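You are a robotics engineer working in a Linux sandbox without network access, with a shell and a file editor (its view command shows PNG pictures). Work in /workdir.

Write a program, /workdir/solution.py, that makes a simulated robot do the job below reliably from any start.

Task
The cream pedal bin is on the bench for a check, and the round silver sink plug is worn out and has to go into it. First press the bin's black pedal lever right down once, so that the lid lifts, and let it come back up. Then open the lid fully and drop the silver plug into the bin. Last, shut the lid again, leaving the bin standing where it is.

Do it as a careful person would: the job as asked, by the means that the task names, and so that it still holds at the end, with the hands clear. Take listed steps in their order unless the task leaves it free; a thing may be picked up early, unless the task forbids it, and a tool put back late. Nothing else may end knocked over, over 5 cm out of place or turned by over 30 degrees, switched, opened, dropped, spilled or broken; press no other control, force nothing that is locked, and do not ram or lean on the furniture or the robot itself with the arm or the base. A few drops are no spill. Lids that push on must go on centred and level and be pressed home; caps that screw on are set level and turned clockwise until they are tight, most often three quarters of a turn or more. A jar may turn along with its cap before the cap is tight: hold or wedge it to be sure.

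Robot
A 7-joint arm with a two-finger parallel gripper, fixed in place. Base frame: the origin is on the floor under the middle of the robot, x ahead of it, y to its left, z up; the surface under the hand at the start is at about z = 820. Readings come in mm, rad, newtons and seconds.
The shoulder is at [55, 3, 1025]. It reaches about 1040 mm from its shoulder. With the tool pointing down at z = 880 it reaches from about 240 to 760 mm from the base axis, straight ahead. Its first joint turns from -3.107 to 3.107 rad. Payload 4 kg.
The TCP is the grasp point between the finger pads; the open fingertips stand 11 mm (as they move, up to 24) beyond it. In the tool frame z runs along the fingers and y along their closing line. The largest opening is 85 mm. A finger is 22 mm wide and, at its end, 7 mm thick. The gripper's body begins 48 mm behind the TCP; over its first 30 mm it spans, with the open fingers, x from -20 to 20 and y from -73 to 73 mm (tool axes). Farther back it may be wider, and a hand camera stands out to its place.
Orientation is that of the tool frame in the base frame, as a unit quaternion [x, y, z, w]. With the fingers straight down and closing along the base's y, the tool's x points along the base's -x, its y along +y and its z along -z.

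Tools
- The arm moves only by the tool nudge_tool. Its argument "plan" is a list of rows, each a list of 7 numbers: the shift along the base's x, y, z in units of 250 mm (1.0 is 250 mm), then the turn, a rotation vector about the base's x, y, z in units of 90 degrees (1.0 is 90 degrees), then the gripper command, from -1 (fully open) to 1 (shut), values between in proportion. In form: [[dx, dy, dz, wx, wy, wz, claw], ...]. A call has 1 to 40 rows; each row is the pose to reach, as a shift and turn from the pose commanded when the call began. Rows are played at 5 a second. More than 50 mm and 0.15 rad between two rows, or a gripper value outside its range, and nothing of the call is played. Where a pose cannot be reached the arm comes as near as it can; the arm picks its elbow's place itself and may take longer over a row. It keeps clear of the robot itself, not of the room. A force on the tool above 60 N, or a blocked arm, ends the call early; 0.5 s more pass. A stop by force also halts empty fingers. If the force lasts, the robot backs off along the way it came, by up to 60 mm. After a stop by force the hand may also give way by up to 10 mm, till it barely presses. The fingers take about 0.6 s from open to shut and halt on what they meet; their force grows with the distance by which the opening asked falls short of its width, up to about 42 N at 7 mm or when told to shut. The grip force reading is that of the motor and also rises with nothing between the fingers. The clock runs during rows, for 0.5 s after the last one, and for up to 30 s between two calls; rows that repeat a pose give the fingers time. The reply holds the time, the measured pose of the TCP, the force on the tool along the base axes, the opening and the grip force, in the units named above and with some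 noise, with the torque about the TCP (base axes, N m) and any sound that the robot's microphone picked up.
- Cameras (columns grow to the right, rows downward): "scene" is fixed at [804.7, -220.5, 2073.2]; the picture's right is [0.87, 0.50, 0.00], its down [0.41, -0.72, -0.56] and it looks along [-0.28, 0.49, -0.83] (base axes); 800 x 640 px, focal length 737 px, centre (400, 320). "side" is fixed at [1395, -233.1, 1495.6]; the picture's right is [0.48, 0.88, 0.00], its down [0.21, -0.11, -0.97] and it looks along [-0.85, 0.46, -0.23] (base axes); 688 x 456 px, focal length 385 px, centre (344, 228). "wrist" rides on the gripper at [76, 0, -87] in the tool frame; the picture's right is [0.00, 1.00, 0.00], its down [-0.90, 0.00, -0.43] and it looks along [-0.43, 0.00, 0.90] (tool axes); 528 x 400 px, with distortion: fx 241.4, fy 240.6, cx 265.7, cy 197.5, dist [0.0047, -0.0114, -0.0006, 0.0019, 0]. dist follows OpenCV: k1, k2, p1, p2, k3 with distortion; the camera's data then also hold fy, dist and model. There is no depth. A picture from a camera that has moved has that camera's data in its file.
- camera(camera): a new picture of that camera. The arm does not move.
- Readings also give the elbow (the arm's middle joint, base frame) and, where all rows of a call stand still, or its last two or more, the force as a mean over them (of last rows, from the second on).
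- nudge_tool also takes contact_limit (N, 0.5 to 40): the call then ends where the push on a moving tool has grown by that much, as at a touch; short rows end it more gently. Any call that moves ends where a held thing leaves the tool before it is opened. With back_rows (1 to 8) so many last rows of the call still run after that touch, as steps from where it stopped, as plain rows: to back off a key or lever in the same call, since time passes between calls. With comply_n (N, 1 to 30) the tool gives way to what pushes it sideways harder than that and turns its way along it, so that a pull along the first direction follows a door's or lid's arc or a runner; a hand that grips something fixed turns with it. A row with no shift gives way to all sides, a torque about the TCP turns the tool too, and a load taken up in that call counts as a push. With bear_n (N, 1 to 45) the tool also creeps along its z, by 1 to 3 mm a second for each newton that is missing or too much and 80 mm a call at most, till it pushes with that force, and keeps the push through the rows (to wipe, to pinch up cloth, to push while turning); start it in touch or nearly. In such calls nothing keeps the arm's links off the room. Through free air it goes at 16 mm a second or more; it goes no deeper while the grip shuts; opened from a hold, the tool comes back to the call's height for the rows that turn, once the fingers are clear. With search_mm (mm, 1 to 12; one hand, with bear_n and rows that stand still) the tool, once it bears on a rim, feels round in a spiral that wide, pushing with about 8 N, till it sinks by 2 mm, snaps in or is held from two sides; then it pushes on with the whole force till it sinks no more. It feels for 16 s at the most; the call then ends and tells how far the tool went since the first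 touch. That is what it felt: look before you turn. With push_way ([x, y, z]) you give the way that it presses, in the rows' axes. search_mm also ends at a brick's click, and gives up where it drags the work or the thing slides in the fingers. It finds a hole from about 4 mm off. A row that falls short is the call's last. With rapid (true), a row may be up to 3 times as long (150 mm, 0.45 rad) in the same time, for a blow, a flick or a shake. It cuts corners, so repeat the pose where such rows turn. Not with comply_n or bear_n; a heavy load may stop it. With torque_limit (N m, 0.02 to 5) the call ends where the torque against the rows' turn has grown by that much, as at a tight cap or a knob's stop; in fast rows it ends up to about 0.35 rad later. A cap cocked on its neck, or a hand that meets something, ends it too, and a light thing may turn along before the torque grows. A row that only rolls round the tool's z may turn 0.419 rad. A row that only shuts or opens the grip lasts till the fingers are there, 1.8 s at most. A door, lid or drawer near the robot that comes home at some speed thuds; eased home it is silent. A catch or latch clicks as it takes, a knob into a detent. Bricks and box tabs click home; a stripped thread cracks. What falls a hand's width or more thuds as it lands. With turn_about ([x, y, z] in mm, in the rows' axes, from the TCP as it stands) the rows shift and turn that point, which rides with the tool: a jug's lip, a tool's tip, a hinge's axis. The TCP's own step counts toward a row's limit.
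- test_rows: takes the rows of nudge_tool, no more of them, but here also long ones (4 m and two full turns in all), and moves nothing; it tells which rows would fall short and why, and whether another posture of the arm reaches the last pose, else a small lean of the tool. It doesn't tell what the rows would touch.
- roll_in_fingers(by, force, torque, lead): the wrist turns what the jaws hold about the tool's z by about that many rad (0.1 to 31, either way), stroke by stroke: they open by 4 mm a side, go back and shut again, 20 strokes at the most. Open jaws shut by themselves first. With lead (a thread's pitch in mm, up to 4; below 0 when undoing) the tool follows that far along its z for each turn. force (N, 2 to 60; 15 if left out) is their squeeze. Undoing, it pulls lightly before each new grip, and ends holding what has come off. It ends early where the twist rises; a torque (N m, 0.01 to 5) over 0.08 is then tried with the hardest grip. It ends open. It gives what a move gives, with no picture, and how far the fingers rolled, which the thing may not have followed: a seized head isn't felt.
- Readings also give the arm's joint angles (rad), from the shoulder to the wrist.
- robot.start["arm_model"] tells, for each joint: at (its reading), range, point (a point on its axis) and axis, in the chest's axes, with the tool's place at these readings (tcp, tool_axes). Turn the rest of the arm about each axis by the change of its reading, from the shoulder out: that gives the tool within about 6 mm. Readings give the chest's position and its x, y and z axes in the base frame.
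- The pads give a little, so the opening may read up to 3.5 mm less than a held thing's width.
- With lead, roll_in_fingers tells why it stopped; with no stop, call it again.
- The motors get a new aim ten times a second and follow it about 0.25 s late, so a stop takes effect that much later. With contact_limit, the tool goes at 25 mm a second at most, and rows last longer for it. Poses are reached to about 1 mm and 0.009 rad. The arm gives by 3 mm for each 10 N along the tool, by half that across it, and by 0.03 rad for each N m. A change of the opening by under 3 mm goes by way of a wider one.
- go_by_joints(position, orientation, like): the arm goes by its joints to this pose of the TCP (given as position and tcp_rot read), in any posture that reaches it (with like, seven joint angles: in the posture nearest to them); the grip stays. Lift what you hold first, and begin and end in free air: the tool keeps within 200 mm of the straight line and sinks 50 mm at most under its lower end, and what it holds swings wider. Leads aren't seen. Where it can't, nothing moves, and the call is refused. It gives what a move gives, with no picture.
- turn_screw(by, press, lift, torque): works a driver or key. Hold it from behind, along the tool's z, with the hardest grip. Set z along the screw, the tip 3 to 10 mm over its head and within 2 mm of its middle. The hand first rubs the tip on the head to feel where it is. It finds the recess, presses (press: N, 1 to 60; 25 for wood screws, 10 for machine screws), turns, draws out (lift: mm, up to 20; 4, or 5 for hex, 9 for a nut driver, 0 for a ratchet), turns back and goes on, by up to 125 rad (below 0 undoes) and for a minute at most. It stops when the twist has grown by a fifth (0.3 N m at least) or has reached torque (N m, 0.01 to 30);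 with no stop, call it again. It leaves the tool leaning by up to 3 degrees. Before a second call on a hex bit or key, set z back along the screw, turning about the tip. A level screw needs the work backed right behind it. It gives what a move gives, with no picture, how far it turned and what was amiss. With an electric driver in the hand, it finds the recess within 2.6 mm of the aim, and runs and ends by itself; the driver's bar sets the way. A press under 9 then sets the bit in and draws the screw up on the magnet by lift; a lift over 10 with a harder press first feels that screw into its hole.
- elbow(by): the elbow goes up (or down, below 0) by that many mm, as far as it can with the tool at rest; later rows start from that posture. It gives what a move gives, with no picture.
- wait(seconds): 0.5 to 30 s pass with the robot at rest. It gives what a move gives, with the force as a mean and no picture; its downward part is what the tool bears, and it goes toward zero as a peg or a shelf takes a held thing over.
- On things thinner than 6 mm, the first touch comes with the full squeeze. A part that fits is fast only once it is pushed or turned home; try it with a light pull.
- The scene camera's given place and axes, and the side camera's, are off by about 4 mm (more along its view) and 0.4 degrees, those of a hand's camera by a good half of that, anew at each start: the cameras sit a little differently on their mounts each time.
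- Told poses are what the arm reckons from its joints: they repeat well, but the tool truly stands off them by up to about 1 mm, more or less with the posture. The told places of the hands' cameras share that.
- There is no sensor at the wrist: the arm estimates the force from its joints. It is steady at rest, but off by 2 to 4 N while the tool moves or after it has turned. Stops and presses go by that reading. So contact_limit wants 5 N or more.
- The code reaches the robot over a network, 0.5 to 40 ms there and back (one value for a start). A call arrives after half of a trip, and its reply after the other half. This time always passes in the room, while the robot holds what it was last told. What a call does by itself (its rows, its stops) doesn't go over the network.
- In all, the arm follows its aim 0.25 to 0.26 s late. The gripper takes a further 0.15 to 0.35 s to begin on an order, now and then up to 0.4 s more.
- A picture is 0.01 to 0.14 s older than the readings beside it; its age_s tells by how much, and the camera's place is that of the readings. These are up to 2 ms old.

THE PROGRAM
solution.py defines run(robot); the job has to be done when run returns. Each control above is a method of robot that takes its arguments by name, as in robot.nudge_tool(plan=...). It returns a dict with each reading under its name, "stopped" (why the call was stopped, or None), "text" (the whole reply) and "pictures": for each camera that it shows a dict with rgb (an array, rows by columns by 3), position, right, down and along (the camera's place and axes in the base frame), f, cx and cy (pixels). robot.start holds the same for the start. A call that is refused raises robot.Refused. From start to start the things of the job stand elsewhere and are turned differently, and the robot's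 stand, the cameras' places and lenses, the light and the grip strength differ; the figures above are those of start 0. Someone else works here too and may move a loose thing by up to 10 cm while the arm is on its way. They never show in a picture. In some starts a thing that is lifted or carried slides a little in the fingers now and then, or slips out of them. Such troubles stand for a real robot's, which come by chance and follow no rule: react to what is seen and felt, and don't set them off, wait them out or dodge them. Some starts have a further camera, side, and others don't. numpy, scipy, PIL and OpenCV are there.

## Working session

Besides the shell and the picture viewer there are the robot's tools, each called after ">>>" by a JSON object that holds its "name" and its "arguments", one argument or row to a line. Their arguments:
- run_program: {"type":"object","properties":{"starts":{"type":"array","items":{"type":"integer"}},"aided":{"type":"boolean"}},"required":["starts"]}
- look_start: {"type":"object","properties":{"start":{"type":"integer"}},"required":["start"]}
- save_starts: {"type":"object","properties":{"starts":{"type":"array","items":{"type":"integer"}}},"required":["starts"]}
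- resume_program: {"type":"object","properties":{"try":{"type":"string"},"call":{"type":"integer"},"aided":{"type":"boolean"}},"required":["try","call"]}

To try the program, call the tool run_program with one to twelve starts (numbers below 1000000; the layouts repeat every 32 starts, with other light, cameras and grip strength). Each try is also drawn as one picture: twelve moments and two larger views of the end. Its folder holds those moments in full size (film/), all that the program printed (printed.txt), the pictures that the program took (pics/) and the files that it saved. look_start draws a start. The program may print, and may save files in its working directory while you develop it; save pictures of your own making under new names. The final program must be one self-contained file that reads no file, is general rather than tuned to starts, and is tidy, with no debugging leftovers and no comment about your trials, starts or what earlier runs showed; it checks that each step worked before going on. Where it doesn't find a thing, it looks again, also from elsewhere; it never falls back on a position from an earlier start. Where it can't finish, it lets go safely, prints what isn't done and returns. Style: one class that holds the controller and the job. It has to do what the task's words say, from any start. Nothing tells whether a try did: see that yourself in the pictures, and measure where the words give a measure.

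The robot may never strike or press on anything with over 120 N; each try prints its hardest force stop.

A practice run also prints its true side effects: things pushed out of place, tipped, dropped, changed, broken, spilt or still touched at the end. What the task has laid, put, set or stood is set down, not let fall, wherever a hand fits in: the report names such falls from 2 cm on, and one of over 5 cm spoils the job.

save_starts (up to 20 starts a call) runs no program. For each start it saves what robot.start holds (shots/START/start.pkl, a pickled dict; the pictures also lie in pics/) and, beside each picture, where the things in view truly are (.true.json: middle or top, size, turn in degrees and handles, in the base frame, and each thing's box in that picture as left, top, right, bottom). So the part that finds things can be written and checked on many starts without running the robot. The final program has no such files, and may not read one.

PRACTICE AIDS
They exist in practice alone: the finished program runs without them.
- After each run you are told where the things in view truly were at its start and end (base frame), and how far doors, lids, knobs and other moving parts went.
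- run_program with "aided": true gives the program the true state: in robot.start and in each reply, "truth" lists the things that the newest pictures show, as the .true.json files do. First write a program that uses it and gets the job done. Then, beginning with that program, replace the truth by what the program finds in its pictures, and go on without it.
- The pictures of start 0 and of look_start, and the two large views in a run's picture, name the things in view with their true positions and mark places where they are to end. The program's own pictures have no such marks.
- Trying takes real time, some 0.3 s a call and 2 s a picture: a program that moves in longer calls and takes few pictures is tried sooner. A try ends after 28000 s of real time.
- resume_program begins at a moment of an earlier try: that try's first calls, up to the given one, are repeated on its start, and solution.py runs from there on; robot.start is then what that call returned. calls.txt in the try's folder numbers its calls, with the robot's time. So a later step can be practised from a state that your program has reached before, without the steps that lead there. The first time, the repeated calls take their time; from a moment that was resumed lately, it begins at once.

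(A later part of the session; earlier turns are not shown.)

```bash
cd /workdir && wc -l src/*.py && cat src/d_job.py
```

```text
  172 src/a_head.py
   11 src/aided.py
  303 src/b_arm.py
  325 src/c_see.py
  334 src/d_job.py
   23 src/dev.py
 1168 total
    # ---------------------------------------------------------------- the pedal

    def pedal_paths(self):
        """Ways to tread with shut fingers: look from afar, hover, push past the stop."""
        tilt, turn, roll = np.radians(choices(
            [24, 32, 40, 50], [0, -25, 25, -50, 50], range(0, 360, 30)))
        centre = np.append(self.bin[:2], 0) + PEDAL_RADIUS * level(self.bin[2])
        corner = np.sin(tilt) * (11 * abs(np.cos(roll)) + 7 * abs(np.sin(roll)))
        heights = corner + [PEDAL_UP + 25, PEDAL_UP + 20, PEDAL_UP + 12, PEDAL_DOWN]
        backs = self.fingertip(SHUT) + np.array([90, 45, 0, 0])
        paths = leaning(centre + heights[..., None] * UP, backs, tilt, self.bin[2] + turn, roll)
        return paths, (1.5 * tilt + 0.4 * abs(turn) + 0.2 * abs(np.sin(roll)))[:, 0]

    def line_up(self, make_paths, lids):
        """Go to the start of a path at the bin and check from there where the bin stands."""
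        self.grip(OPEN)
        for _ in range(4):
            planned_for = self.bin
            index = self.begin(*make_paths(), lids)
            if index is None:
                raise RuntimeError("the arm finds no way to the bin")
            print("choice", index, np.round(self.totals[:2], 2))  #DEV
            if self.check_bin() and self.bin_shift(planned_for) < 25:
                return make_paths()[0][index]
        raise RuntimeError("the bin cannot be made out from near by")

    def bin_shift(self, before):
        return np.linalg.norm(self.bin[:2] - before[:2]) + TAB_RADIUS * np.linalg.norm(
            level(self.bin[2]) - level(before[2]))

    def press_pedal(self):
        """Tread the pedal right down and let it up so slowly that the lid comes home softly."""
        for _ in range(3):
            path = self.line_up(self.pedal_paths, self.lid)
            self.grip(SHUT)
            if not self.move(path[:3], 80):
                self.move(path[0], 80)
                continue
            on_stop = self.tread(path[3])
            seen = self.see_lid(self.fixed_cameras)
            lifted = self.lid > np.radians(40 if on_stop else 62) if seen else on_stop
            travel = PEDAL_UP - PEDAL_DOWN
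            if self.aim[2, 3] < path[3, 2, 3] + travel - 12:
                self.move(shifted(path[3], (travel - 12) * UP), 8, slack=20)
                self.move(shifted(path[3], (travel - 2) * UP), 1, slack=20)
            self.move(path[2::-1])
            self.check_lid(self.fixed_cameras)
            if lifted:
                return
            if on_stop:
                raise RuntimeError("the pedal goes down, but the lid does not lift")
        raise RuntimeError("the pedal does not go down")

    def tread(self, bottom):
        """Push until the force climbs while the hand stays: the pedal is then on its stop."""
        free, height = self.reading["ft_force"][2], np.inf
        for beyond in range(4, 22, 3):
            went = self.move(shifted(bottom, -beyond * UP), 15, slack=30, contact_limit=35)
            before, height = height, self.reading["position"][2]
            if not went or (self.reading["ft_force"][2] - free > 17 and before - height < 1):
                print("tread", height - bottom[2, 3])  #DEV
                return abs(height - bottom[2, 3]) < 6
        return False

    # ---------------------------------------------------------------- the lid

    def hook(self, angle, pitch, yaw, spot, roll):
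        """The open hand with one fingertip at a spot given in the lid's frame.

        The fingers point at the hinge, turned by yaw in the lid's plane and by pitch towards
        its dome; the other finger is on the dome's side. roll (1 or -1) swaps the two.
        """
        pitch, roll = pitch[..., None], roll[..., None]
        z = UP * np.sin(pitch) - level(yaw) * np.cos(pitch)
        y = UP * np.cos(pitch) + level(yaw) * np.sin(pitch)
        tcp = spot + y * OPEN / 2 - z * self.fingertip(OPEN)
        return self.lid_frame(angle) @ pose(tcp, z, roll * np.cross(y, z))

    @staticmethod
    def under_tab(pitch, yaw):
        """The spot at which a fingertip bears the tab and stays clear of the bin's wall."""
        out = 2 * BIN_RADIUS + 8 + 11 * abs(np.sin(yaw)) + 4 * np.sin(np.maximum(pitch, 0))
        overlap = 14 / np.maximum(np.cos(yaw), 0.35)
        return np.stack([out, 0 * out, 1.5 + overlap * np.tan(np.minimum(pitch, 0))], axis=-1)

    def opening_paths(self):
        """Ways to slide a finger under the tab, swing the lid to its stop and draw back."""
        *angles, roll = choices([-35, -20, -5], [0, -25, 25, -45, 45], [40, 60, 80, 100],
                                [0, -30, 30, -60, 60, -85, 85], [1, -1])
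        pitch0, yaw0, pitch1, yaw1 = np.radians(angles)
        share = np.maximum(OPENING, self.lid) / LID_STOP
        pitch, yaw = pitch0 + share * (pitch1 - pitch0), yaw0 + share * (yaw1 - yaw0)
        spot = self.under_tab(pitch, yaw)
        spot[:, :3, 2] += [45, -12, -12]
        paths = self.hook(share * LID_STOP, pitch, yaw, spot, roll)
        for k, back in ((0, 80), (1, 30), (-2, 40), (-1, 90)):
            paths[:, k, :3, 3] -= back * paths[:, k, :3, 2]
        costs = (0.6 * abs(pitch0 + 0.1) + 0.5 * yaw0 ** 2 + 0.15 * abs(yaw1)
                 + 0.2 * abs(pitch1 - 1.2))
        return paths, costs[:, 0]

    def closing_paths(self):
        """Ways to take the lid's edge between the open fingers, tip it and ease it down.

        The finger behind pulls the lid over its balance; the finger in front then bears it,
        slides out to the tab and lets the lid down on the rim.
        """
        *angles, roll = choices([-35, -20, -5], [0, -25, 25, -45, 45], [40, 50, 60, 68],
                                [0, -40, 40, -60, 60, -80, 80, -100, 100], [0, -22, 22], [1, -1])
        pitch0, yaw0, pitch1, where, skew = np.radians(angles)
        degrees = np.degrees(CLOSING)
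        tipped, slid, turned = (np.interp(degrees, span, [1, 0])
                                for span in ([68, 94], [40, 68], [6, 68]))
        steep = np.maximum(pitch1 - np.radians(60), 0)
        bearing_pitch = np.radians(40) + 1.5 * steep
        pitch = pitch1 + tipped * (bearing_pitch - pitch1) + turned * (pitch0 - bearing_pitch)
        yaw = where + skew + turned * (yaw0 - where - skew)
        radius, thickness = np.where(where == 0, TAB_RADIUS, BIN_RADIUS), 8
        edge = [BIN_RADIUS, 0, thickness] + radius[..., None] * level(where)
        depth, span = 28 - 50 * steep, OPEN - 6
        inwards = span * np.sin(pitch) + depth * np.cos(pitch) - 11 * abs(np.tan(skew))
        height = depth * np.sin(pitch) - span * np.cos(pitch)
        around_edge = edge - inwards[..., None] * level(yaw) + height[..., None] * UP
        around_edge[:, degrees < 68] = around_edge[:, [np.argmin(abs(degrees - 68))]]
        spot = around_edge + slid[:, None] * (self.under_tab(pitch, yaw) - around_edge)
        spot[:, -3:, 2] -= 12
        paths = self.hook(np.minimum(CLOSING, self.lid), pitch, yaw, spot, roll)
        for k, back in ((0, 90), (1, 45), (-2, 40), (-1, 80)):
            paths[:, k, :3, 3] -= back * paths[:, k, :3, 2]
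        costs = (0.6 * abs(pitch0 + 0.1) + 0.5 * yaw0 ** 2 + pitch1 + 0.3 * abs(skew)
                 + 0.15 * where ** 2 + 8 * steep)
        return paths, costs[:, 0]

    def swing_lid(self, path, gentle_from):
        """Feel into the hold at the start of a path, follow it and draw the hand back."""
        if self.move(path[:2], 80) and self.move(path[2], 40, contact_limit=8):
            legs = (path[3], 40), (path[4:gentle_from], 80), (path[gentle_from:-2], 10)
            for goals, speed in legs:
                if not self.move(goals, speed):
                    break
        self.move(shifted(self.aim, -80 * self.aim[:3, 2]), 100)
        self.check_lid(["wrist", "scene"])

    def open_lid(self):
        for _ in range(3):
            self.swing_lid(self.line_up(self.opening_paths, np.maximum(OPENING, self.lid)), -3)
            if self.lid == LID_STOP:
                return
        raise RuntimeError("the lid does not stay fully open")

    def shut_lid(self):
        for _ in range(3):
            if self.lid > 0:
                self.swing_lid(self.line_up(self.closing_paths, np.minimum(CLOSING, self.lid)), -4)
        if self.lid > 0:
            raise RuntimeError("the lid does not shut")

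    @staticmethod
    def fingertip(opening):
        """How far the fingertips stand beyond the TCP."""
        return np.interp(opening, [0, 20, 40, 60, OPEN], [24, 24, 22.5, 19, 11])

    # ---------------------------------------------------------------- the plug

    def grasp_paths(self, plug):
        """Ways to take an upright plug by its knob, or an overturned one across its disc."""
        disc = plug_frames(plug)[0]
        inward = bearing_of(self.shoulder - disc[:3, 3])
        tilts, approach = [0, 12, 22, 30, 38, 46, 54], np.array([130, 85, 40, 0])
        if disc[2, 2] > 0.5:
            tilt, turn, roll = np.radians(choices(tilts, [0, -30, 30, -60, 60, -90, 90], [0, 180]))
            backs = approach + self.fingertip(20) - (9 - 9 * np.sin(tilt)) / np.cos(tilt)
            knob = disc[:3, 3] + KNOB_HEIGHT * disc[:3, 2]
            paths = leaning(knob, backs, tilt, inward + turn, roll)
        else:
            tilt, turn, roll = np.radians(choices(tilts, range(-180, 180, 10), [0, 180]))
            backs = approach + max(0, BENCH + 28 - disc[2, 3])
            paths = leaning(disc[:3, 3], backs, tilt, inward + turn, roll)
        askew = paths[:, :1, :3, 1] @ disc[:3, 2]
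        knuckles = paths[:, -1, :2] @ np.array([[0, 73, -55, 1], [0, -73, -55, 1]]).T
        gap = np.linalg.norm(knuckles - self.bin[:2, None], axis=1).min(axis=1) - BIN_RADIUS
        facing = abs(unit(paths[:, 2:3, :3] @ HAND_CAMERA - disc[:3, 3]) @ disc[:3, 2])
        costs = 2.5 * tilt + 0.1 * abs(turn) + 40 * askew ** 2 + 6 * np.maximum(0.65 - facing, 0)
        return paths, costs[:, 0] + (np.maximum(35 - gap, 0) / 12) ** 2

    def approach_plug(self):
        """Find the plug and bring the hand over it. Gives its state and the index of a grasp."""
        noted, self.plug, visited = self.plug, None, []
        for plug in itertools.chain([noted], map(self.plug_afar, self.views())):
            if plug is None or sum(np.linalg.norm(plug[:2] - spot) < 20 for spot in visited) > 2:
                continue
            visited.append(plug[:2])
            for _ in range(4):
                self.grip(OPEN)
                index = self.begin(*self.grasp_paths(plug), self.lid)
                if index is None:
                    break
                print("choice", index, np.round(self.totals[:2], 2))  #DEV
                before, plug = plug, self.plug_near(plug)
                if plug is None:
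                    self.vain_looks.append(self.aim)
                    break
                if self.plug_shift(before, plug) < 30:
                    return plug, index
        return None, None

    def plug_shift(self, before, after):
        """How far the plug has moved; infinite if it lies so that it needs another grasp."""
        change = (plug_frames(after)[0] - plug_frames(before)[0])[:3]
        same_grasp = abs(change[2, 2]) < 1 and abs(change[:, 2] @ self.aim[:3, 1]) < 0.3
        return np.linalg.norm(change[:, 3]) if same_grasp else np.inf

    def take_plug(self, plug, index):
        """Close in until the plug lies where the hand aims, then grip and lift it."""
        path = self.grasp_paths(plug)[0][index]
        near = self.move(path[:3])
        for _ in range(3):
            before, plug = plug, self.plug_near(plug) if near else None
            if plug is None or self.plug_shift(before, plug) > 30:
                break
            path = self.grasp_paths(plug)[0][index]
            if self.plug_shift(before, plug) > 5:
                near = self.move(path[2], 60)
                continue
            self.grip(OPEN if plug[4] else 50)
            if self.move(path[2:], 60, contact_limit=12):
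                self.grip(SHUT)
                self.handled = True
                if self.holding() and self.move(shifted(self.aim, 70 * UP), 60) and self.holding():
                    return True
                self.grip(OPEN)
            break
        self.move(path[0])
        return False

    def carry_paths(self):
        """Ways from here to a spot beside the bin's mouth, over its middle and down into it."""
        tilt, turn, way, radius = choices(
            np.radians([10, 20, 30, 40, 50]), np.radians([0, -30, 30, -60, 60, -90, 90, 180]),
            np.radians(range(-120, 121, 30)), [230, 330])
        centre = np.append(self.bin[:2], HINGE_Z)
        inward = bearing_of(self.shoulder - centre)
        beside = radius[..., None] * level(bearing_of(self.aim[:3, 3] - centre) + way)
        spots = centre + beside * [[1], [0], [0]] + [[70], [70], [-10]] * UP
        paths = [np.concatenate([self.blend(self.aim, a, 10), self.blend(a, b, 5), [c]])
                 for a, b, c in leaning(spots, 25, tilt, inward, turn)]
        return np.array(paths), (tilt + 0.6 * abs(way) + 0.2 * abs(turn) + radius / 300)[:, 0]

    def carry_plug(self):
        """Let the plug go in the bin's mouth, or else set it down. True if heard to land inside."""
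        lifted, self.heard = self.joints(), ""
        paths, costs = self.carry_paths()
        ranked = self.rank(paths, costs, self.lid, lifted, fingers=True)
        path = next((paths[i] for i, _ in ranked[:30] if self.in_reach(paths[i])), None)
        print("carry", len(ranked), ranked and ranked[0][0], np.round(self.totals[:2], 2))  #DEV
        if path is None:
            index = self.begin(paths[:, -2:], costs, self.lid, fingers=True)
            path = None if index is None else paths[index, -2:]
        if path is not None and self.move(path[:-1], 120):
            self.move(path[-1], 80)
        if self.over_mouth(50):
            self.grip(min(OPEN, self.reading["width"] + 25))
            self.move(shifted(self.aim, max(HINGE_Z + 90 - self.aim[2, 3], 0) * UP))
            return "thud" in self.heard
        if self.holding():
            self.travel(lifted)
            self.set_down()
        return False

    def over_mouth(self, radius):
        return np.linalg.norm(self.aim[:2, 3] - self.bin[:2]) < radius

    def set_down(self):
        """Lower what the hand holds until it touches, let go and rise."""
        self.move(shifted(self.aim, (BENCH + 20 - self.aim[2, 3]) * UP), 40, contact_limit=8)
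        self.grip(OPEN)
        self.move(shifted(self.aim, 80 * UP))

    def plug_in_bin(self):
        """Look into the bin from where the hand is, then from right over its mouth."""
        if self.plug_shows_in_bin():
            return True
        tilt, turn = np.radians(choices([15, 25, 33, 40, 47], [0, -25, 25, -50, 50]))
        spot = np.append(self.bin[:2], HINGE_Z + 70)
        paths = leaning(spot, 25, tilt, bearing_of(self.shoulder - spot) + turn, 0)
        self.begin(paths, 2 * abs(tilt[:, 0] - 0.4), self.lid, fingers=True)
        return self.plug_shows_in_bin()

    def drop_plug(self):
        for _ in range(12):
            plug, index = self.approach_plug()
            if plug is not None and self.take_plug(plug, index) and self.carry_plug():
                return
            if (plug is None or self.over_mouth(BIN_RADIUS + 50)) and self.plug_in_bin():
                return
            if plug is None:
                raise RuntimeError("the plug is not seen within reach, nor in the bin")
        raise RuntimeError("the plug cannot be brought to the bin")

    # ---------------------------------------------------------------- the whole job

    def attempt(self, step):
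        """Do a step; if it fails, say why."""
        try:
            step()
            return True
        except (RuntimeError, self.robot.Refused) as trouble:
            print(f"Stopped: {trouble}.")
            return False

    def withdraw(self):
        """Set down what the hand still holds, and draw it up and away from the bin."""
        if self.holding():
            self.set_down()
        self.grip(OPEN)
        if self.bin is not None and self.lid == 0:
            away = level(bearing_of(self.aim[:2, 3] - self.bin[:2]))
            self.move(shifted(self.aim, 40 * away + 120 * UP))

    def run(self):
        steps = [("press the pedal", self.press_pedal), ("open the lid", self.open_lid),
                 ("drop the plug into the bin", self.drop_plug), ("shut the lid", self.shut_lid)]
        if self.attempt(self.find_bin):
            while steps and self.attempt(steps[0][1]):
                steps.pop(0)
        self.attempt(self.withdraw)
        if len(steps) > 1 and self.lid > 0 and self.attempt(self.shut_lid):
            steps.pop()
            self.attempt(self.withdraw)
        print("Not done: " + ", ".join(name for name, _ in steps) + "." if steps else "Done.")


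def run(robot):
    PedalBinJob(robot).run()
```

```bash
cd /workdir && cat src/a_head.py src/c_see.py
```

```text
"""Pedal bin: tread the pedal once, open the lid, drop the sink plug in, shut the lid.

Lengths are in mm and poses are 4 x 4 matrices in the base frame. Most geometry works on
stacks of poses, so that many ways to do a step can be compared on a model of the arm.
"""
import itertools
import warnings

import cv2
import numpy as np
from scipy import ndimage
from scipy.spatial import ConvexHull
from scipy.spatial.transform import Rotation

UP = np.array([0.0, 0.0, 1.0])
BENCH = 820.0

# The bin. Radii count from its axis, heights from the floor.
BIN_RADIUS = 125.0
HINGE_Z = BENCH + 349
LID_STOP = np.radians(94)
TAB_RADIUS = 145.0
PEDAL_RADIUS = 150.0
PEDAL_UP, PEDAL_DOWN = BENCH + 44, BENCH + 14.5

# The lid's angle at each pose of the paths that open and shut it.
OPENING = np.radians([0, 0, 0, 0, 8, 16, 24, 32, 40, 48, 56, 64, 72, 80, 87, 93.5, 93.5, 93.5])
CLOSING = np.radians([94, 94, 94, 88, 81, 75, 68, 61, 54, 47, 40, 32, 24, 15, 6, 0, 0, 0, 0])

# The plug.
PLUG_RADIUS = 34.0
KNOB_HEIGHT = 19.5
# How it can lie after a fall, as the knob's bearing and tilt: on its knob, or on knob and rim.
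OVERTURNED = np.radians([(0, 180)] + [(bearing, 138) for bearing in range(0, 360, 20)])

# The hand and the robot's own camera mast.
OPEN, SHUT = 85.0, 0.0
HAND_CAMERA = np.array([76.0, 0.0, -87.0, 1.0])
MAST = np.array([-50.0, 165.0])
MAST_HEAD = np.array([-20.0, 160.0, 1543.0])
# The right half of the open hand as its own camera sees it, in units of the focal length.
HAND_IN_VIEW = np.array([(0.36, 0.13), (0.49, 0.13), (0.75, 0.42), (1.2, 0.46), (1.2, 0.9),
                         (0, 0.9), (0, 0.66), (0.43, 0.66), (0.34, 0.3)])


def unit(v):
    return v / np.linalg.norm(v, axis=-1, keepdims=True)


def dot(a, b):
    return np.sum(a * b, axis=-1, keepdims=True)


def within(values, bounds):
    return ((values > bounds[0]) & (values < bounds[1])).all(axis=-1)


def level(angle):
    """The horizontal unit vector with this bearing."""
    return np.stack([np.cos(angle), np.sin(angle), np.zeros_like(angle)], axis=-1)


def pose(position, z, x):
    """The pose with the given z axis and an x axis as near to x as can be."""
    position, z, x = np.broadcast_arrays(position, unit(z), x)
    x = unit(x - z * dot(x, z))
    out = np.zeros(z.shape[:-1] + (4, 4))
    out[..., :3, :] = np.stack([x, np.cross(z, x), z, position], axis=-1)
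    out[..., 3, 3] = 1
    return out


def shifted(poses, by):
    out = np.array(poses)
    out[..., :3, 3] += by
    return out


def turn_between(a, b):
    """The rotation vector (base axes) that takes pose a to pose b."""
    turn = b[..., :3, :3] @ np.swapaxes(a[..., :3, :3], -1, -2)
    vectors = Rotation.from_matrix(turn.reshape(-1, 3, 3)).as_rotvec()
    return vectors.reshape(turn.shape[:-1])


def slab_distance(*excess):
    """Signed distance to a box or cylinder, from how far a point is beyond each bound."""
    excess = np.stack(np.broadcast_arrays(*excess))
    return np.linalg.norm(np.maximum(excess, 0), axis=0) + np.minimum(excess.max(axis=0), 0)


def choices(*lists):
    """All combinations of the listed values, as one column for each list."""
    return np.array(list(itertools.product(*lists)), float).T[..., None]


def leaning(point, back, tilt, bearing, roll):
    """The hand pointing down at a point from back away, its wrist tilted towards a bearing.

    With no roll the hand's camera is on its upper side.
    """
    back, tilt, roll = (np.asarray(v, float)[..., None] for v in (back, tilt, roll))
    z = -UP * np.cos(tilt) - level(bearing) * np.sin(tilt)
    x = UP * np.sin(tilt) - level(bearing) * np.cos(tilt)
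    return pose(point - back * z, z, x * np.cos(roll) + np.cross(z, x) * np.sin(roll))


def bearing_of(v):
    return np.arctan2(v[..., 1], v[..., 0])


def round_solid(*profile, centre=0.0):
    """A solid of revolution through the given (radius, height) points."""
    ring = level(np.linspace(0, 2 * np.pi, 12 + int(0.42 * max(profile)[0]), endpoint=False))
    return ConvexHull(np.vstack([radius * ring + [centre, 0, z] for radius, z in profile]))


def plate(xs, width, zs, corner):
    """A flat block with rounded corners."""
    ring = corner * level(np.linspace(0, 2 * np.pi, 12, endpoint=False))
    inner = choices([xs[0] + corner, xs[1] - corner], [corner - width / 2, width / 2 - corner], zs)
    return ConvexHull((inner.T + ring[:, None]).reshape(-1, 3))


def bin_frames(states):
    """Frames of the round body, of what turns with the bin, and of the lid at its hinge.

    A state is x, y, height over the bench, the pedal's bearing and the lid's angle.
    """
    foot, front, lid = states[..., :3] + BENCH * UP, level(states[..., 3]), states[..., 4:]
    hinge = foot + (HINGE_Z - BENCH) * UP - BIN_RADIUS * front
    return (pose(foot, UP, level(0.0)), pose(foot, UP, front),
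            pose(hinge, UP * np.cos(lid) - front * np.sin(lid),
                 front * np.cos(lid) + UP * np.sin(lid)))


def plug_frames(states):
    """The frame of the plug's disc. A state is x, y, height, the knob's bearing and its tilt."""
    front, tilt = level(states[..., 3]), states[..., 4:]
    on_rim = PLUG_RADIUS * abs(np.sin(tilt)) + np.maximum(2.5 * np.cos(tilt), -np.cos(tilt))
    on_knob = 7 * abs(np.sin(tilt)) - 24.5 * np.cos(tilt)
    centre = states[..., :3] + (BENCH + np.maximum(on_rim, on_knob)) * UP
    return (pose(centre, UP * np.cos(tilt) + front * np.sin(tilt), np.cross(UP, front)),)


# A model is a function that gives its frames, and its parts: (solid, its frame, its tone).
BIN = bin_frames, [
    (round_solid((123.5, 0), (123.5, 27)), 0, "dark"),                  # foot
    (round_solid((122, 27), (122, 337)), 0, "cream"),                   # wall
    (round_solid((123, 337), (123, 349)), 0, "dark"),                   # rim
    (plate((124, 174.5), 95, (36, 42), 13), 1, "dark"),                 # pedal
    (plate((-126, -116), 70, (320, 351), 2), 1, "dark"),                # hinge
    (round_solid((125, -2), (125, 6.5), (112, 20.5), (78, 33), (10, 42), centre=125), 2, "cream"),
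    (plate((238, 269), 70, (0.5, 6), 8), 2, "dark")]                    # tab
# From afar the plug is a plain disc; from near by it is a hollow dish with a thin rim.
KNOB = round_solid((5, 12), (10, 16), (10, 20.5), (5, 24.5)), 0, "shiny"
PLUG_AFAR = plug_frames, [
    (round_solid((PLUG_RADIUS, -1), (PLUG_RADIUS, 1), (28, 4)), 0, "shiny"), KNOB]
PLUG_NEAR = plug_frames, [
    (round_solid((PLUG_RADIUS, -0.5), (PLUG_RADIUS, 0)), 0, "shiny"),
    (round_solid((27.5, 3), (27.5, 4)), 0, "shiny"), KNOB]

# For each tone, the mixes of red, green and blue in which its outline shows best.
# Cream is white in an overexposed picture.
MIXES = {"dark": [(-0.33, -0.33, -0.33)], "cream": [(2.5, 0, -2)], "white": [(0.5, 0.5, 0.5)],
         "shiny": [(0.33, 0.33, 0.33), (3, -4, 1)]}
# Bounds on the logarithms of red / green, green and blue / green: the plug's own,
# and by how much those of the bench differ from them.
SILVER = (-0.12, -0.7, -0.12), (0.22, 2.0, 0.18)
GREENER = (-0.17, -0.8, -0.09), (-0.02, 0.8, 0.08)



    # ---------------------------------------------------------------- matching models to pictures

    def look(self, camera):
        """A new, undistorted picture, its projection, and the depth at which the arm hides it."""
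        if camera == "wrist":
            self.grip(OPEN)
            self.note(self.robot.wait(seconds=0.5))
        picture = self.robot.camera(camera=camera)["pictures"][camera]
        focal, centre = picture["f"], np.array([picture["cx"], picture["cy"]]) - 0.5
        matrix = np.diag([focal, picture.get("fy", focal), 1.0])
        matrix[:2, 2] = centre
        rgb = np.ascontiguousarray(picture["rgb"])
        if "dist" in picture:
            rgb = cv2.undistort(rgb, matrix, np.array(picture["dist"]))
        axes = np.array([picture[name] for name in ("right", "down", "along")])
        eye = picture["position"] + (camera == "wrist") * self.mount_error @ axes
        free = np.zeros(rgb.shape[:2], np.float32)
        free[4:-4, 4:-4] = np.inf
        glare = ndimage.minimum_filter(rgb.min(axis=2), 7) > 243
        view = {"rgb": np.float32(rgb / rgb.mean(axis=(0, 1))), "eye": eye, "axes": axes,
                "lens": matrix @ np.column_stack([axes, -axes @ eye]), "focal": focal,
                "free": free, "glare": glare, "washed out": glare.mean() > 0.15,
                "edges": {}, "on hand": camera == "wrist"}
        if view["on hand"]:
            for side in (1, -1):
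                cv2.fillPoly(free, [np.int32(centre + focal * HAND_IN_VIEW * [side, 1])], 0)
        else:
            balls, radii = self.balls(self.joints())
            u, v, depth = self.project(view, balls)
            for i in np.argsort(-depth):
                if depth[i] > 100:
                    size = int(radii[i] * focal / depth[i])
                    cv2.circle(free, (int(u[i]), int(v[i])), size, float(depth[i]), -1)
        return view

    @staticmethod
    def project(view, points, frames=np.eye(4)):
        """Column, row and depth of points that are given in each of the frames."""
        lens = np.float32(view["lens"] @ frames)
        u, v, depth = np.moveaxis(lens[..., :3] @ np.float32(points.T) + lens[..., 3:], -2, 0)
        return u / np.maximum(depth, 1), v / np.maximum(depth, 1), depth

    def sample(self, view, layer, points, frames=np.eye(4)[None]):
        """The values of a picture layer at points in each frame, and which of them are in sight."""
        u, v, depth = self.project(view, points, frames)
        seen = (depth > 30) & (depth < cv2.remap(view["free"], u, v, cv2.INTER_NEAREST))
        return cv2.remap(layer, u, v, cv2.INTER_LINEAR), seen

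    @staticmethod
    def edges(view, tone, blur):
        """Edge vectors, of length 1 on the crest of any clear edge, and where there is no glare.

        Shiny things may be brighter or darker than the ground: their vectors' angles are doubled.
        """
        if (tone, blur) not in view["edges"]:
            layers = [cv2.GaussianBlur(view["rgb"] @ np.float32(mix), (0, 0), blur) * blur / 3
                      for mix in MIXES[tone]]
            slopes = np.array([cv2.Sobel(layer, -1, 1, 0) + 1j * cv2.Sobel(layer, -1, 0, 1)
                               for layer in layers])
            power = (abs(slopes) ** 2).sum(axis=0)
            field = (slopes * (slopes if tone == "shiny" else abs(slopes))).sum(axis=0)
            field /= np.sqrt(power * ndimage.maximum_filter(power, 4 * blur + 1)) + 0.07 ** 2
            planes = field.real, field.imag, ~view["glare"]
            view["edges"][tone, blur] = np.float32(np.dstack(planes))
        return view["edges"][tone, blur]

    @staticmethod
    def outline(view, model, state):
        """For each part, the visible pieces of its outline: middles, inward angles, lengths."""
        frames, parts = model[0](state), model[1]
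        inverses, eye = np.linalg.inv(frames), np.append(view["eye"], 1)
        faces = [solid.equations @ inverses[frame] for solid, frame, _ in parts]
        for (solid, frame, tone), own in zip(parts, faces):
            if tone == "cream" and view["washed out"]:
                tone = "white"
            facing = own @ eye > 0
            face, corner = np.nonzero(facing[:, None] & ~facing[solid.neighbors])
            a, b = (solid.points[solid.simplices[face, (corner + k) % 3]] for k in (1, 2))
            counts = np.ceil(np.linalg.norm(b - a, axis=1) / 13)
            edge, piece = np.nonzero(np.arange(30) < counts[:, None])
            pieces = ((b - a) / counts[:, None])[edge]
            middles = a[edge] + (piece[:, None] + 0.5) * pieces
            inward = np.cross(pieces, unit(middles - (inverses[frame] @ eye)[:3]))
            inward *= np.sign(dot(inward, solid.points.mean(axis=0) - middles))
            angles = bearing_of(inward @ np.linalg.inv((view["lens"] @ frames[frame])[:, :3]))
            placed = middles @ frames[frame][:, :3].T + frames[frame][:, 3]
            shows = np.ones(len(middles), bool)
            for other in faces:
                if other is not own:
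                    start, end = other @ eye, placed @ other.T
                    cut = (start + 0.3) / (start - end + 1e-9)
                    shows &= (np.where(end < start, cut, 0).max(axis=1)
                              > np.where(end > start, cut, 1).min(axis=1))
            if shows.any():
                lengths = np.linalg.norm(inward[shows], axis=1)
                yield frame, tone, middles[shows], angles[shows], lengths

    def scan(self, view, model, state, step, counts):
        """The best match on a grid of states round this one, about step mm apart.

        counts tells how many steps to try each way: in x, y, distance, bearing and tilt.
        """
        outline, frames = list(self.outline(view, model, state)), model[0](state)
        rays = np.vstack([middles @ frames[k][:3, :3].T + frames[k][:3, 3] - view["eye"]
                          for k, _, middles, _, _ in outline] or [UP])
        near = np.percentile(np.linalg.norm(rays, axis=1), 20)
        blur = int(np.clip(round(0.7 * step * view["focal"] / near), 1, 8))
        radius = model[1][0][0].max_bound[0]
        strides = np.diag([1, 1, 0, 1 / radius, 0.6 / radius])
        strides[2, :3] = UP if view["on hand"] else 2 * unit(rays.mean(axis=0))
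        grid = choices(*[range(-n, n + 1) for n in counts]).T[0]
        states = state + step * grid @ strides
        frames = model[0](states)
        matched, length = np.zeros((2, len(states)))
        for frame, tone, middles, angles, lengths in outline:
            found, seen = self.sample(view, self.edges(view, tone, blur), middles, frames[frame])
            angles = np.float32(2 * angles if tone == "shiny" else angles)
            match = found[..., 0] * np.cos(angles) + found[..., 1] * np.sin(angles)
            aligned = match ** 2 / (found[..., 0] ** 2 + found[..., 1] ** 2 + 1e-6)
            matched += (np.maximum(match, 0) * aligned ** 2 * seen) @ lengths
            length += (seen * found[..., 2]) @ lengths
        evidence = matched - length * (0.2 + view["on hand"] * (states[:, 2] / 35) ** 2)
        best = np.argmax(evidence - 0.01 * abs(grid).sum(axis=1))
        return {"state": states[best], "evidence": evidence[best], "length": length[best],
                "share": matched[best] / (length[best] + 1)}

    def search(self, view, model, seeds, step, counts):
        """The best match round each seed, the strongest first."""
        matches = [self.scan(view, model, np.array(seed), step, counts) for seed in seeds]
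        return sorted(matches, key=lambda match: -match["evidence"])

    def narrow(self, view, model, state, counts):
        for step in (4, 2, 1, 0.5):
            for _ in range(4):
                match = self.scan(view, model, state, step, counts)
                if np.array_equal(match["state"], state):
                    break
                state = match["state"]
        return match

    # ---------------------------------------------------------------- seeing the bin

    def match_bin(self, view, places, span):
        """Fit the bin, with its lid as last seen, within span of one of the places."""
        seeds = [[*place, 0, bearing_of(self.shoulder[:2] - place) if self.bin is None
                  else self.bin[2], self.lid] for place in places]
        matches = []
        for match in self.search(view, BIN, seeds, 8, [span // 8, span // 8, 0, 0, 0])[:3]:
            turns = match["state"] + np.outer(np.radians(range(0, 360, 9)), [0, 0, 0, 1, 0])
            kept = self.scan(view, BIN, turns[0], 4, [2, 2, 1, 2, 0])
            match = self.search(view, BIN, turns, 4, [2, 2, 1, 2, 0])[0]
            if self.bin is not None and match["evidence"] < kept["evidence"] + 50:
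                match = kept
            matches.append(self.narrow(view, BIN, match["state"], [2, 2, 2, 2, 0]))
        return max(matches, key=lambda match: match["evidence"])

    def find_bin(self):
        """Find the bin from afar, and note the plug before the open lid can hide it."""
        grid = choices(range(-1000, 1001, 200), range(-1000, 1001, 200)).T[0]
        places = self.shoulder[:2] + grid[np.linalg.norm(grid, axis=1) < 1100]
        for view in self.views():
            match = self.match_bin(view, places, 104)
            print("find_bin", match)  #DEV
            if match["evidence"] > 350:
                place, bearing = match["state"][:3], match["state"][3]
                ray = place + HINGE_Z * UP - view["eye"]
                if not view["on hand"]:
                    place = place - ray * place[2] / ray[2]
                self.bin, self.sightings = np.append(place[:2], bearing), []
                self.plug = self.plug_afar(view)
                return
        raise RuntimeError("the bin is nowhere to be seen")

    def check_bin(self):
        """Measure the bin from near by.

        The bin stands on the bench and stays there, so the sightings from different poses
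        also tell by how much the hand's camera sits off its told place.
        """
        view = self.look("wrist")
        match = self.match_bin(view, [self.bin[:2]], 40)
        print("check_bin", match)  #DEV
        if match["evidence"] < 90 or match["share"] < 0.42:
            self.vain_looks.append(self.aim)
            self.find_bin()
            return False
        place, bearing = match["state"][:3], match["state"][3]
        if np.linalg.norm(place[:2] - self.bin[:2]) > 12:
            self.sightings = []
        told = place - self.mount_error @ view["axes"]
        self.sightings = [0.7 * rows for rows in self.sightings]
        self.sightings.append(np.column_stack([np.eye(3, 2), -view["axes"].T, told]))
        rows = np.vstack(self.sightings + [0.4 * np.eye(3, 6, 2)])
        solution = np.linalg.lstsq(rows[:, :5], rows[:, 5], rcond=None)[0]
        self.bin, self.mount_error = np.append(solution[:2], bearing), solution[2:]
        return True

    def see_lid(self, cameras):
        """Read the lid's angle from the picture in which the lid stands out best."""
        readings = []
        for camera in cameras:
            view = self.look(camera)
            play = 1 if view["on hand"] else 6
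            seeds = self.bin_state(np.radians(range(0, 97, 6)))
            matches = self.search(view, BIN, seeds, 4, [play, play, 1, 0, 2])
            match = self.narrow(view, BIN, matches[0]["state"], [1, 1, 1, 1, 3])
            lead = matches[0]["evidence"] - matches[len(matches) // 2]["evidence"]
            print("see_lid", camera, round(lead), match)  #DEV
            if match["share"] > 0.42 and lead > 40:
                readings.append((lead, match["state"][4]))
        if readings:
            angle = max(readings)[1]
            self.lid = 0.0 if angle < np.radians(3) else LID_STOP if angle > np.pi / 2 else angle
        return bool(readings)

    def check_lid(self, cameras):
        if not self.see_lid(cameras):
            self.stand_back()
            if not self.see_lid(["wrist"] + self.fixed_cameras):
                raise RuntimeError("the lid cannot be seen")

    # ---------------------------------------------------------------- seeing the plug

    def silveriness(self, view, places):
        """For each light grey place, the share of the ground round it that is the bench's green."""
        ring = level(np.linspace(0, 2 * np.pi, 16, endpoint=False))
        colours, seen = self.sample(view, np.log(view["rgb"] + 0.05),
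                                    np.vstack([20 * ring, 48 * ring]), pose(places, UP, level(0.0)))
        shows = seen[:, :16].mean(axis=1) > 0.4
        colours[..., ::2] -= colours[..., 1:2]
        colours[~seen & shows[:, None]] = np.nan
        disc = np.nanmedian(colours[:, :16], axis=1)
        on_bench = within(colours[:, 16:] - disc[:, None], GREENER).mean(axis=1)
        return shows * within(disc, SILVER) * on_bench

    def silver_spots(self, view, centre, span):
        """The most silvery places within span of centre."""
        steps = np.arange(-span, span + 1, 12)
        grid = choices(steps, steps, [0]).T[0]
        places = grid[np.linalg.norm(grid, axis=1) <= span] + [*centre[:2], BENCH + 8]
        scores, spots = self.silveriness(view, places), []
        while scores.max() > 0.35 and len(spots) < 30:
            spots.append(places[np.argmax(scores), :2])
            scores[abs(places[:, :2] - spots[-1]).max(axis=1) < 40] = 0
        return spots

    def match_plug(self, view, model, spots, least, flattest, expected=np.inf):
        """The plug's state near one of the spots, or None.

        least is the evidence that is asked of an upright and of an overturned plug, and
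        flattest the least ratio of its outline's two axes. At the place where it is expected,
        a weaker outline will do, whatever its colour.
        """
        def faces_camera(state):
            disc = plug_frames(np.array(state))[0]
            return abs(disc[:3, 2] @ unit(disc[:3, 3] - view["eye"])) > flattest

        best, found = 0, None
        for turns, rests in enumerate(([(0, 0)], OVERTURNED)):
            seeds = filter(faces_camera, ([*spot, 0, *rest] for spot in spots for rest in rests))
            for match in self.search(view, model, seeds, 3, [12, 12, 0, 0, 0])[:8]:
                match = self.narrow(view, model, match["state"], [1, 1, 0, turns, turns])
                state, evidence = match["state"], match["evidence"]
                if np.linalg.norm(state[:2] - expected) < 25:
                    plausible = evidence > least[turns] - 15
                else:
                    silver = self.silveriness(view, plug_frames(state[None])[0][:, :3, 3])[0]
                    plausible = evidence > least[turns] and silver > 0.35
                outside = np.linalg.norm(state[:2] - self.bin[:2]) > BIN_RADIUS + 15
                if plausible and outside and faces_camera(state) and evidence - 20 * turns > best:
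                    best, found = evidence - 20 * turns, state
                    print("match_plug", match)  #DEV
        self.best = best  #DEV
        return found

    def plug_afar(self, view):
        """The plug's state as seen in a view of the bench, or None."""
        spots = self.silver_spots(view, self.shoulder, 1020)
        return self.match_plug(view, PLUG_AFAR, spots, (36, 42 if self.handled else 56), 0.4)

    def plug_near(self, plug):
        """The plug's state as the hand's camera sees it from near by, or None."""
        view = self.look("wrist")
        spots = [plug[:2]] + self.silver_spots(view, plug, 180)
        return self.match_plug(view, PLUG_NEAR, spots, (55, 85), 0.2, plug[:2])

    def plug_shows_in_bin(self):
        """Whether something bright of the plug's size lies on the bin's black floor."""
        view = self.look("wrist")
        grid = choices(range(-110, 111, 4), range(-110, 111, 4), [0]).T[0]
        floor = grid[np.linalg.norm(grid, axis=1) < 110] + [*self.bin[:2], BENCH + 35]
        rays = view["eye"] - floor
        mouth = floor + rays * (HINGE_Z - floor[:, 2:]) / rays[:, 2:]
        colours, seen = self.sample(view, view["rgb"], floor)
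        seen &= np.linalg.norm(mouth[:, :2] - self.bin[:2], axis=1) < BIN_RADIUS - 15
        grey = colours[seen].mean(axis=1)
        print("inside", len(grey), len(grey) and [np.percentile(grey, [30, 85, 92, 98]), (grey > 2 * np.percentile(grey, 30) + 0.25).sum() * 16])  #DEV
        return len(grey) > 0 and 16 * (grey > 2 * np.percentile(grey, 30) + 0.25).sum() > 2000

    # ---------------------------------------------------------------- looking round

    def go_to_lookout(self, bearing, radius, tilt):
        """Raise the hand at about this radius from the robot, tilted out by so many degrees."""
        out, height, lean, turn = choices([0, -80, 80, -160], [1250, 1330, 1410, 1490],
                                          [0, -0.25, 0.25], [0, -0.25, 0.25])
        foot = self.shoulder * [1, 1, 0]
        spots = foot + (radius + out) * level(bearing + turn[:, 0]) + height * UP
        paths = leaning(spots[:, None], 0, np.radians(tilt) + lean, bearing + turn + np.pi, 0)
        costs = abs(out) / 100 + height / 300 + 3 * abs(lean) + 3 * abs(turn)
        self.grip(OPEN)
        return self.begin(paths, costs[:, 0], self.lid, fingers=True) is not None

    def stand_back(self):
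        self.go_to_lookout(bearing_of(self.bin[:2] - self.shoulder[:2]), 420, 75)

    def views(self):
        """Views of the bench: first from where the arm is, then from rounds of lookouts."""
        yield from map(self.look, ["scene", "wrist"] + self.fixed_cameras[1:])
        for radius, tilt, bearings in ((460, 32, (0, 50, -50, -100, 100)), (560, 55, (70, 0, -70)),
                                       (700, 35, (-100, -60, -20, 20, 60, 100))):
            for bearing in np.radians(bearings):
                if self.go_to_lookout(bearing, radius, tilt):
                    yield from map(self.look, ["wrist", "scene"])
```

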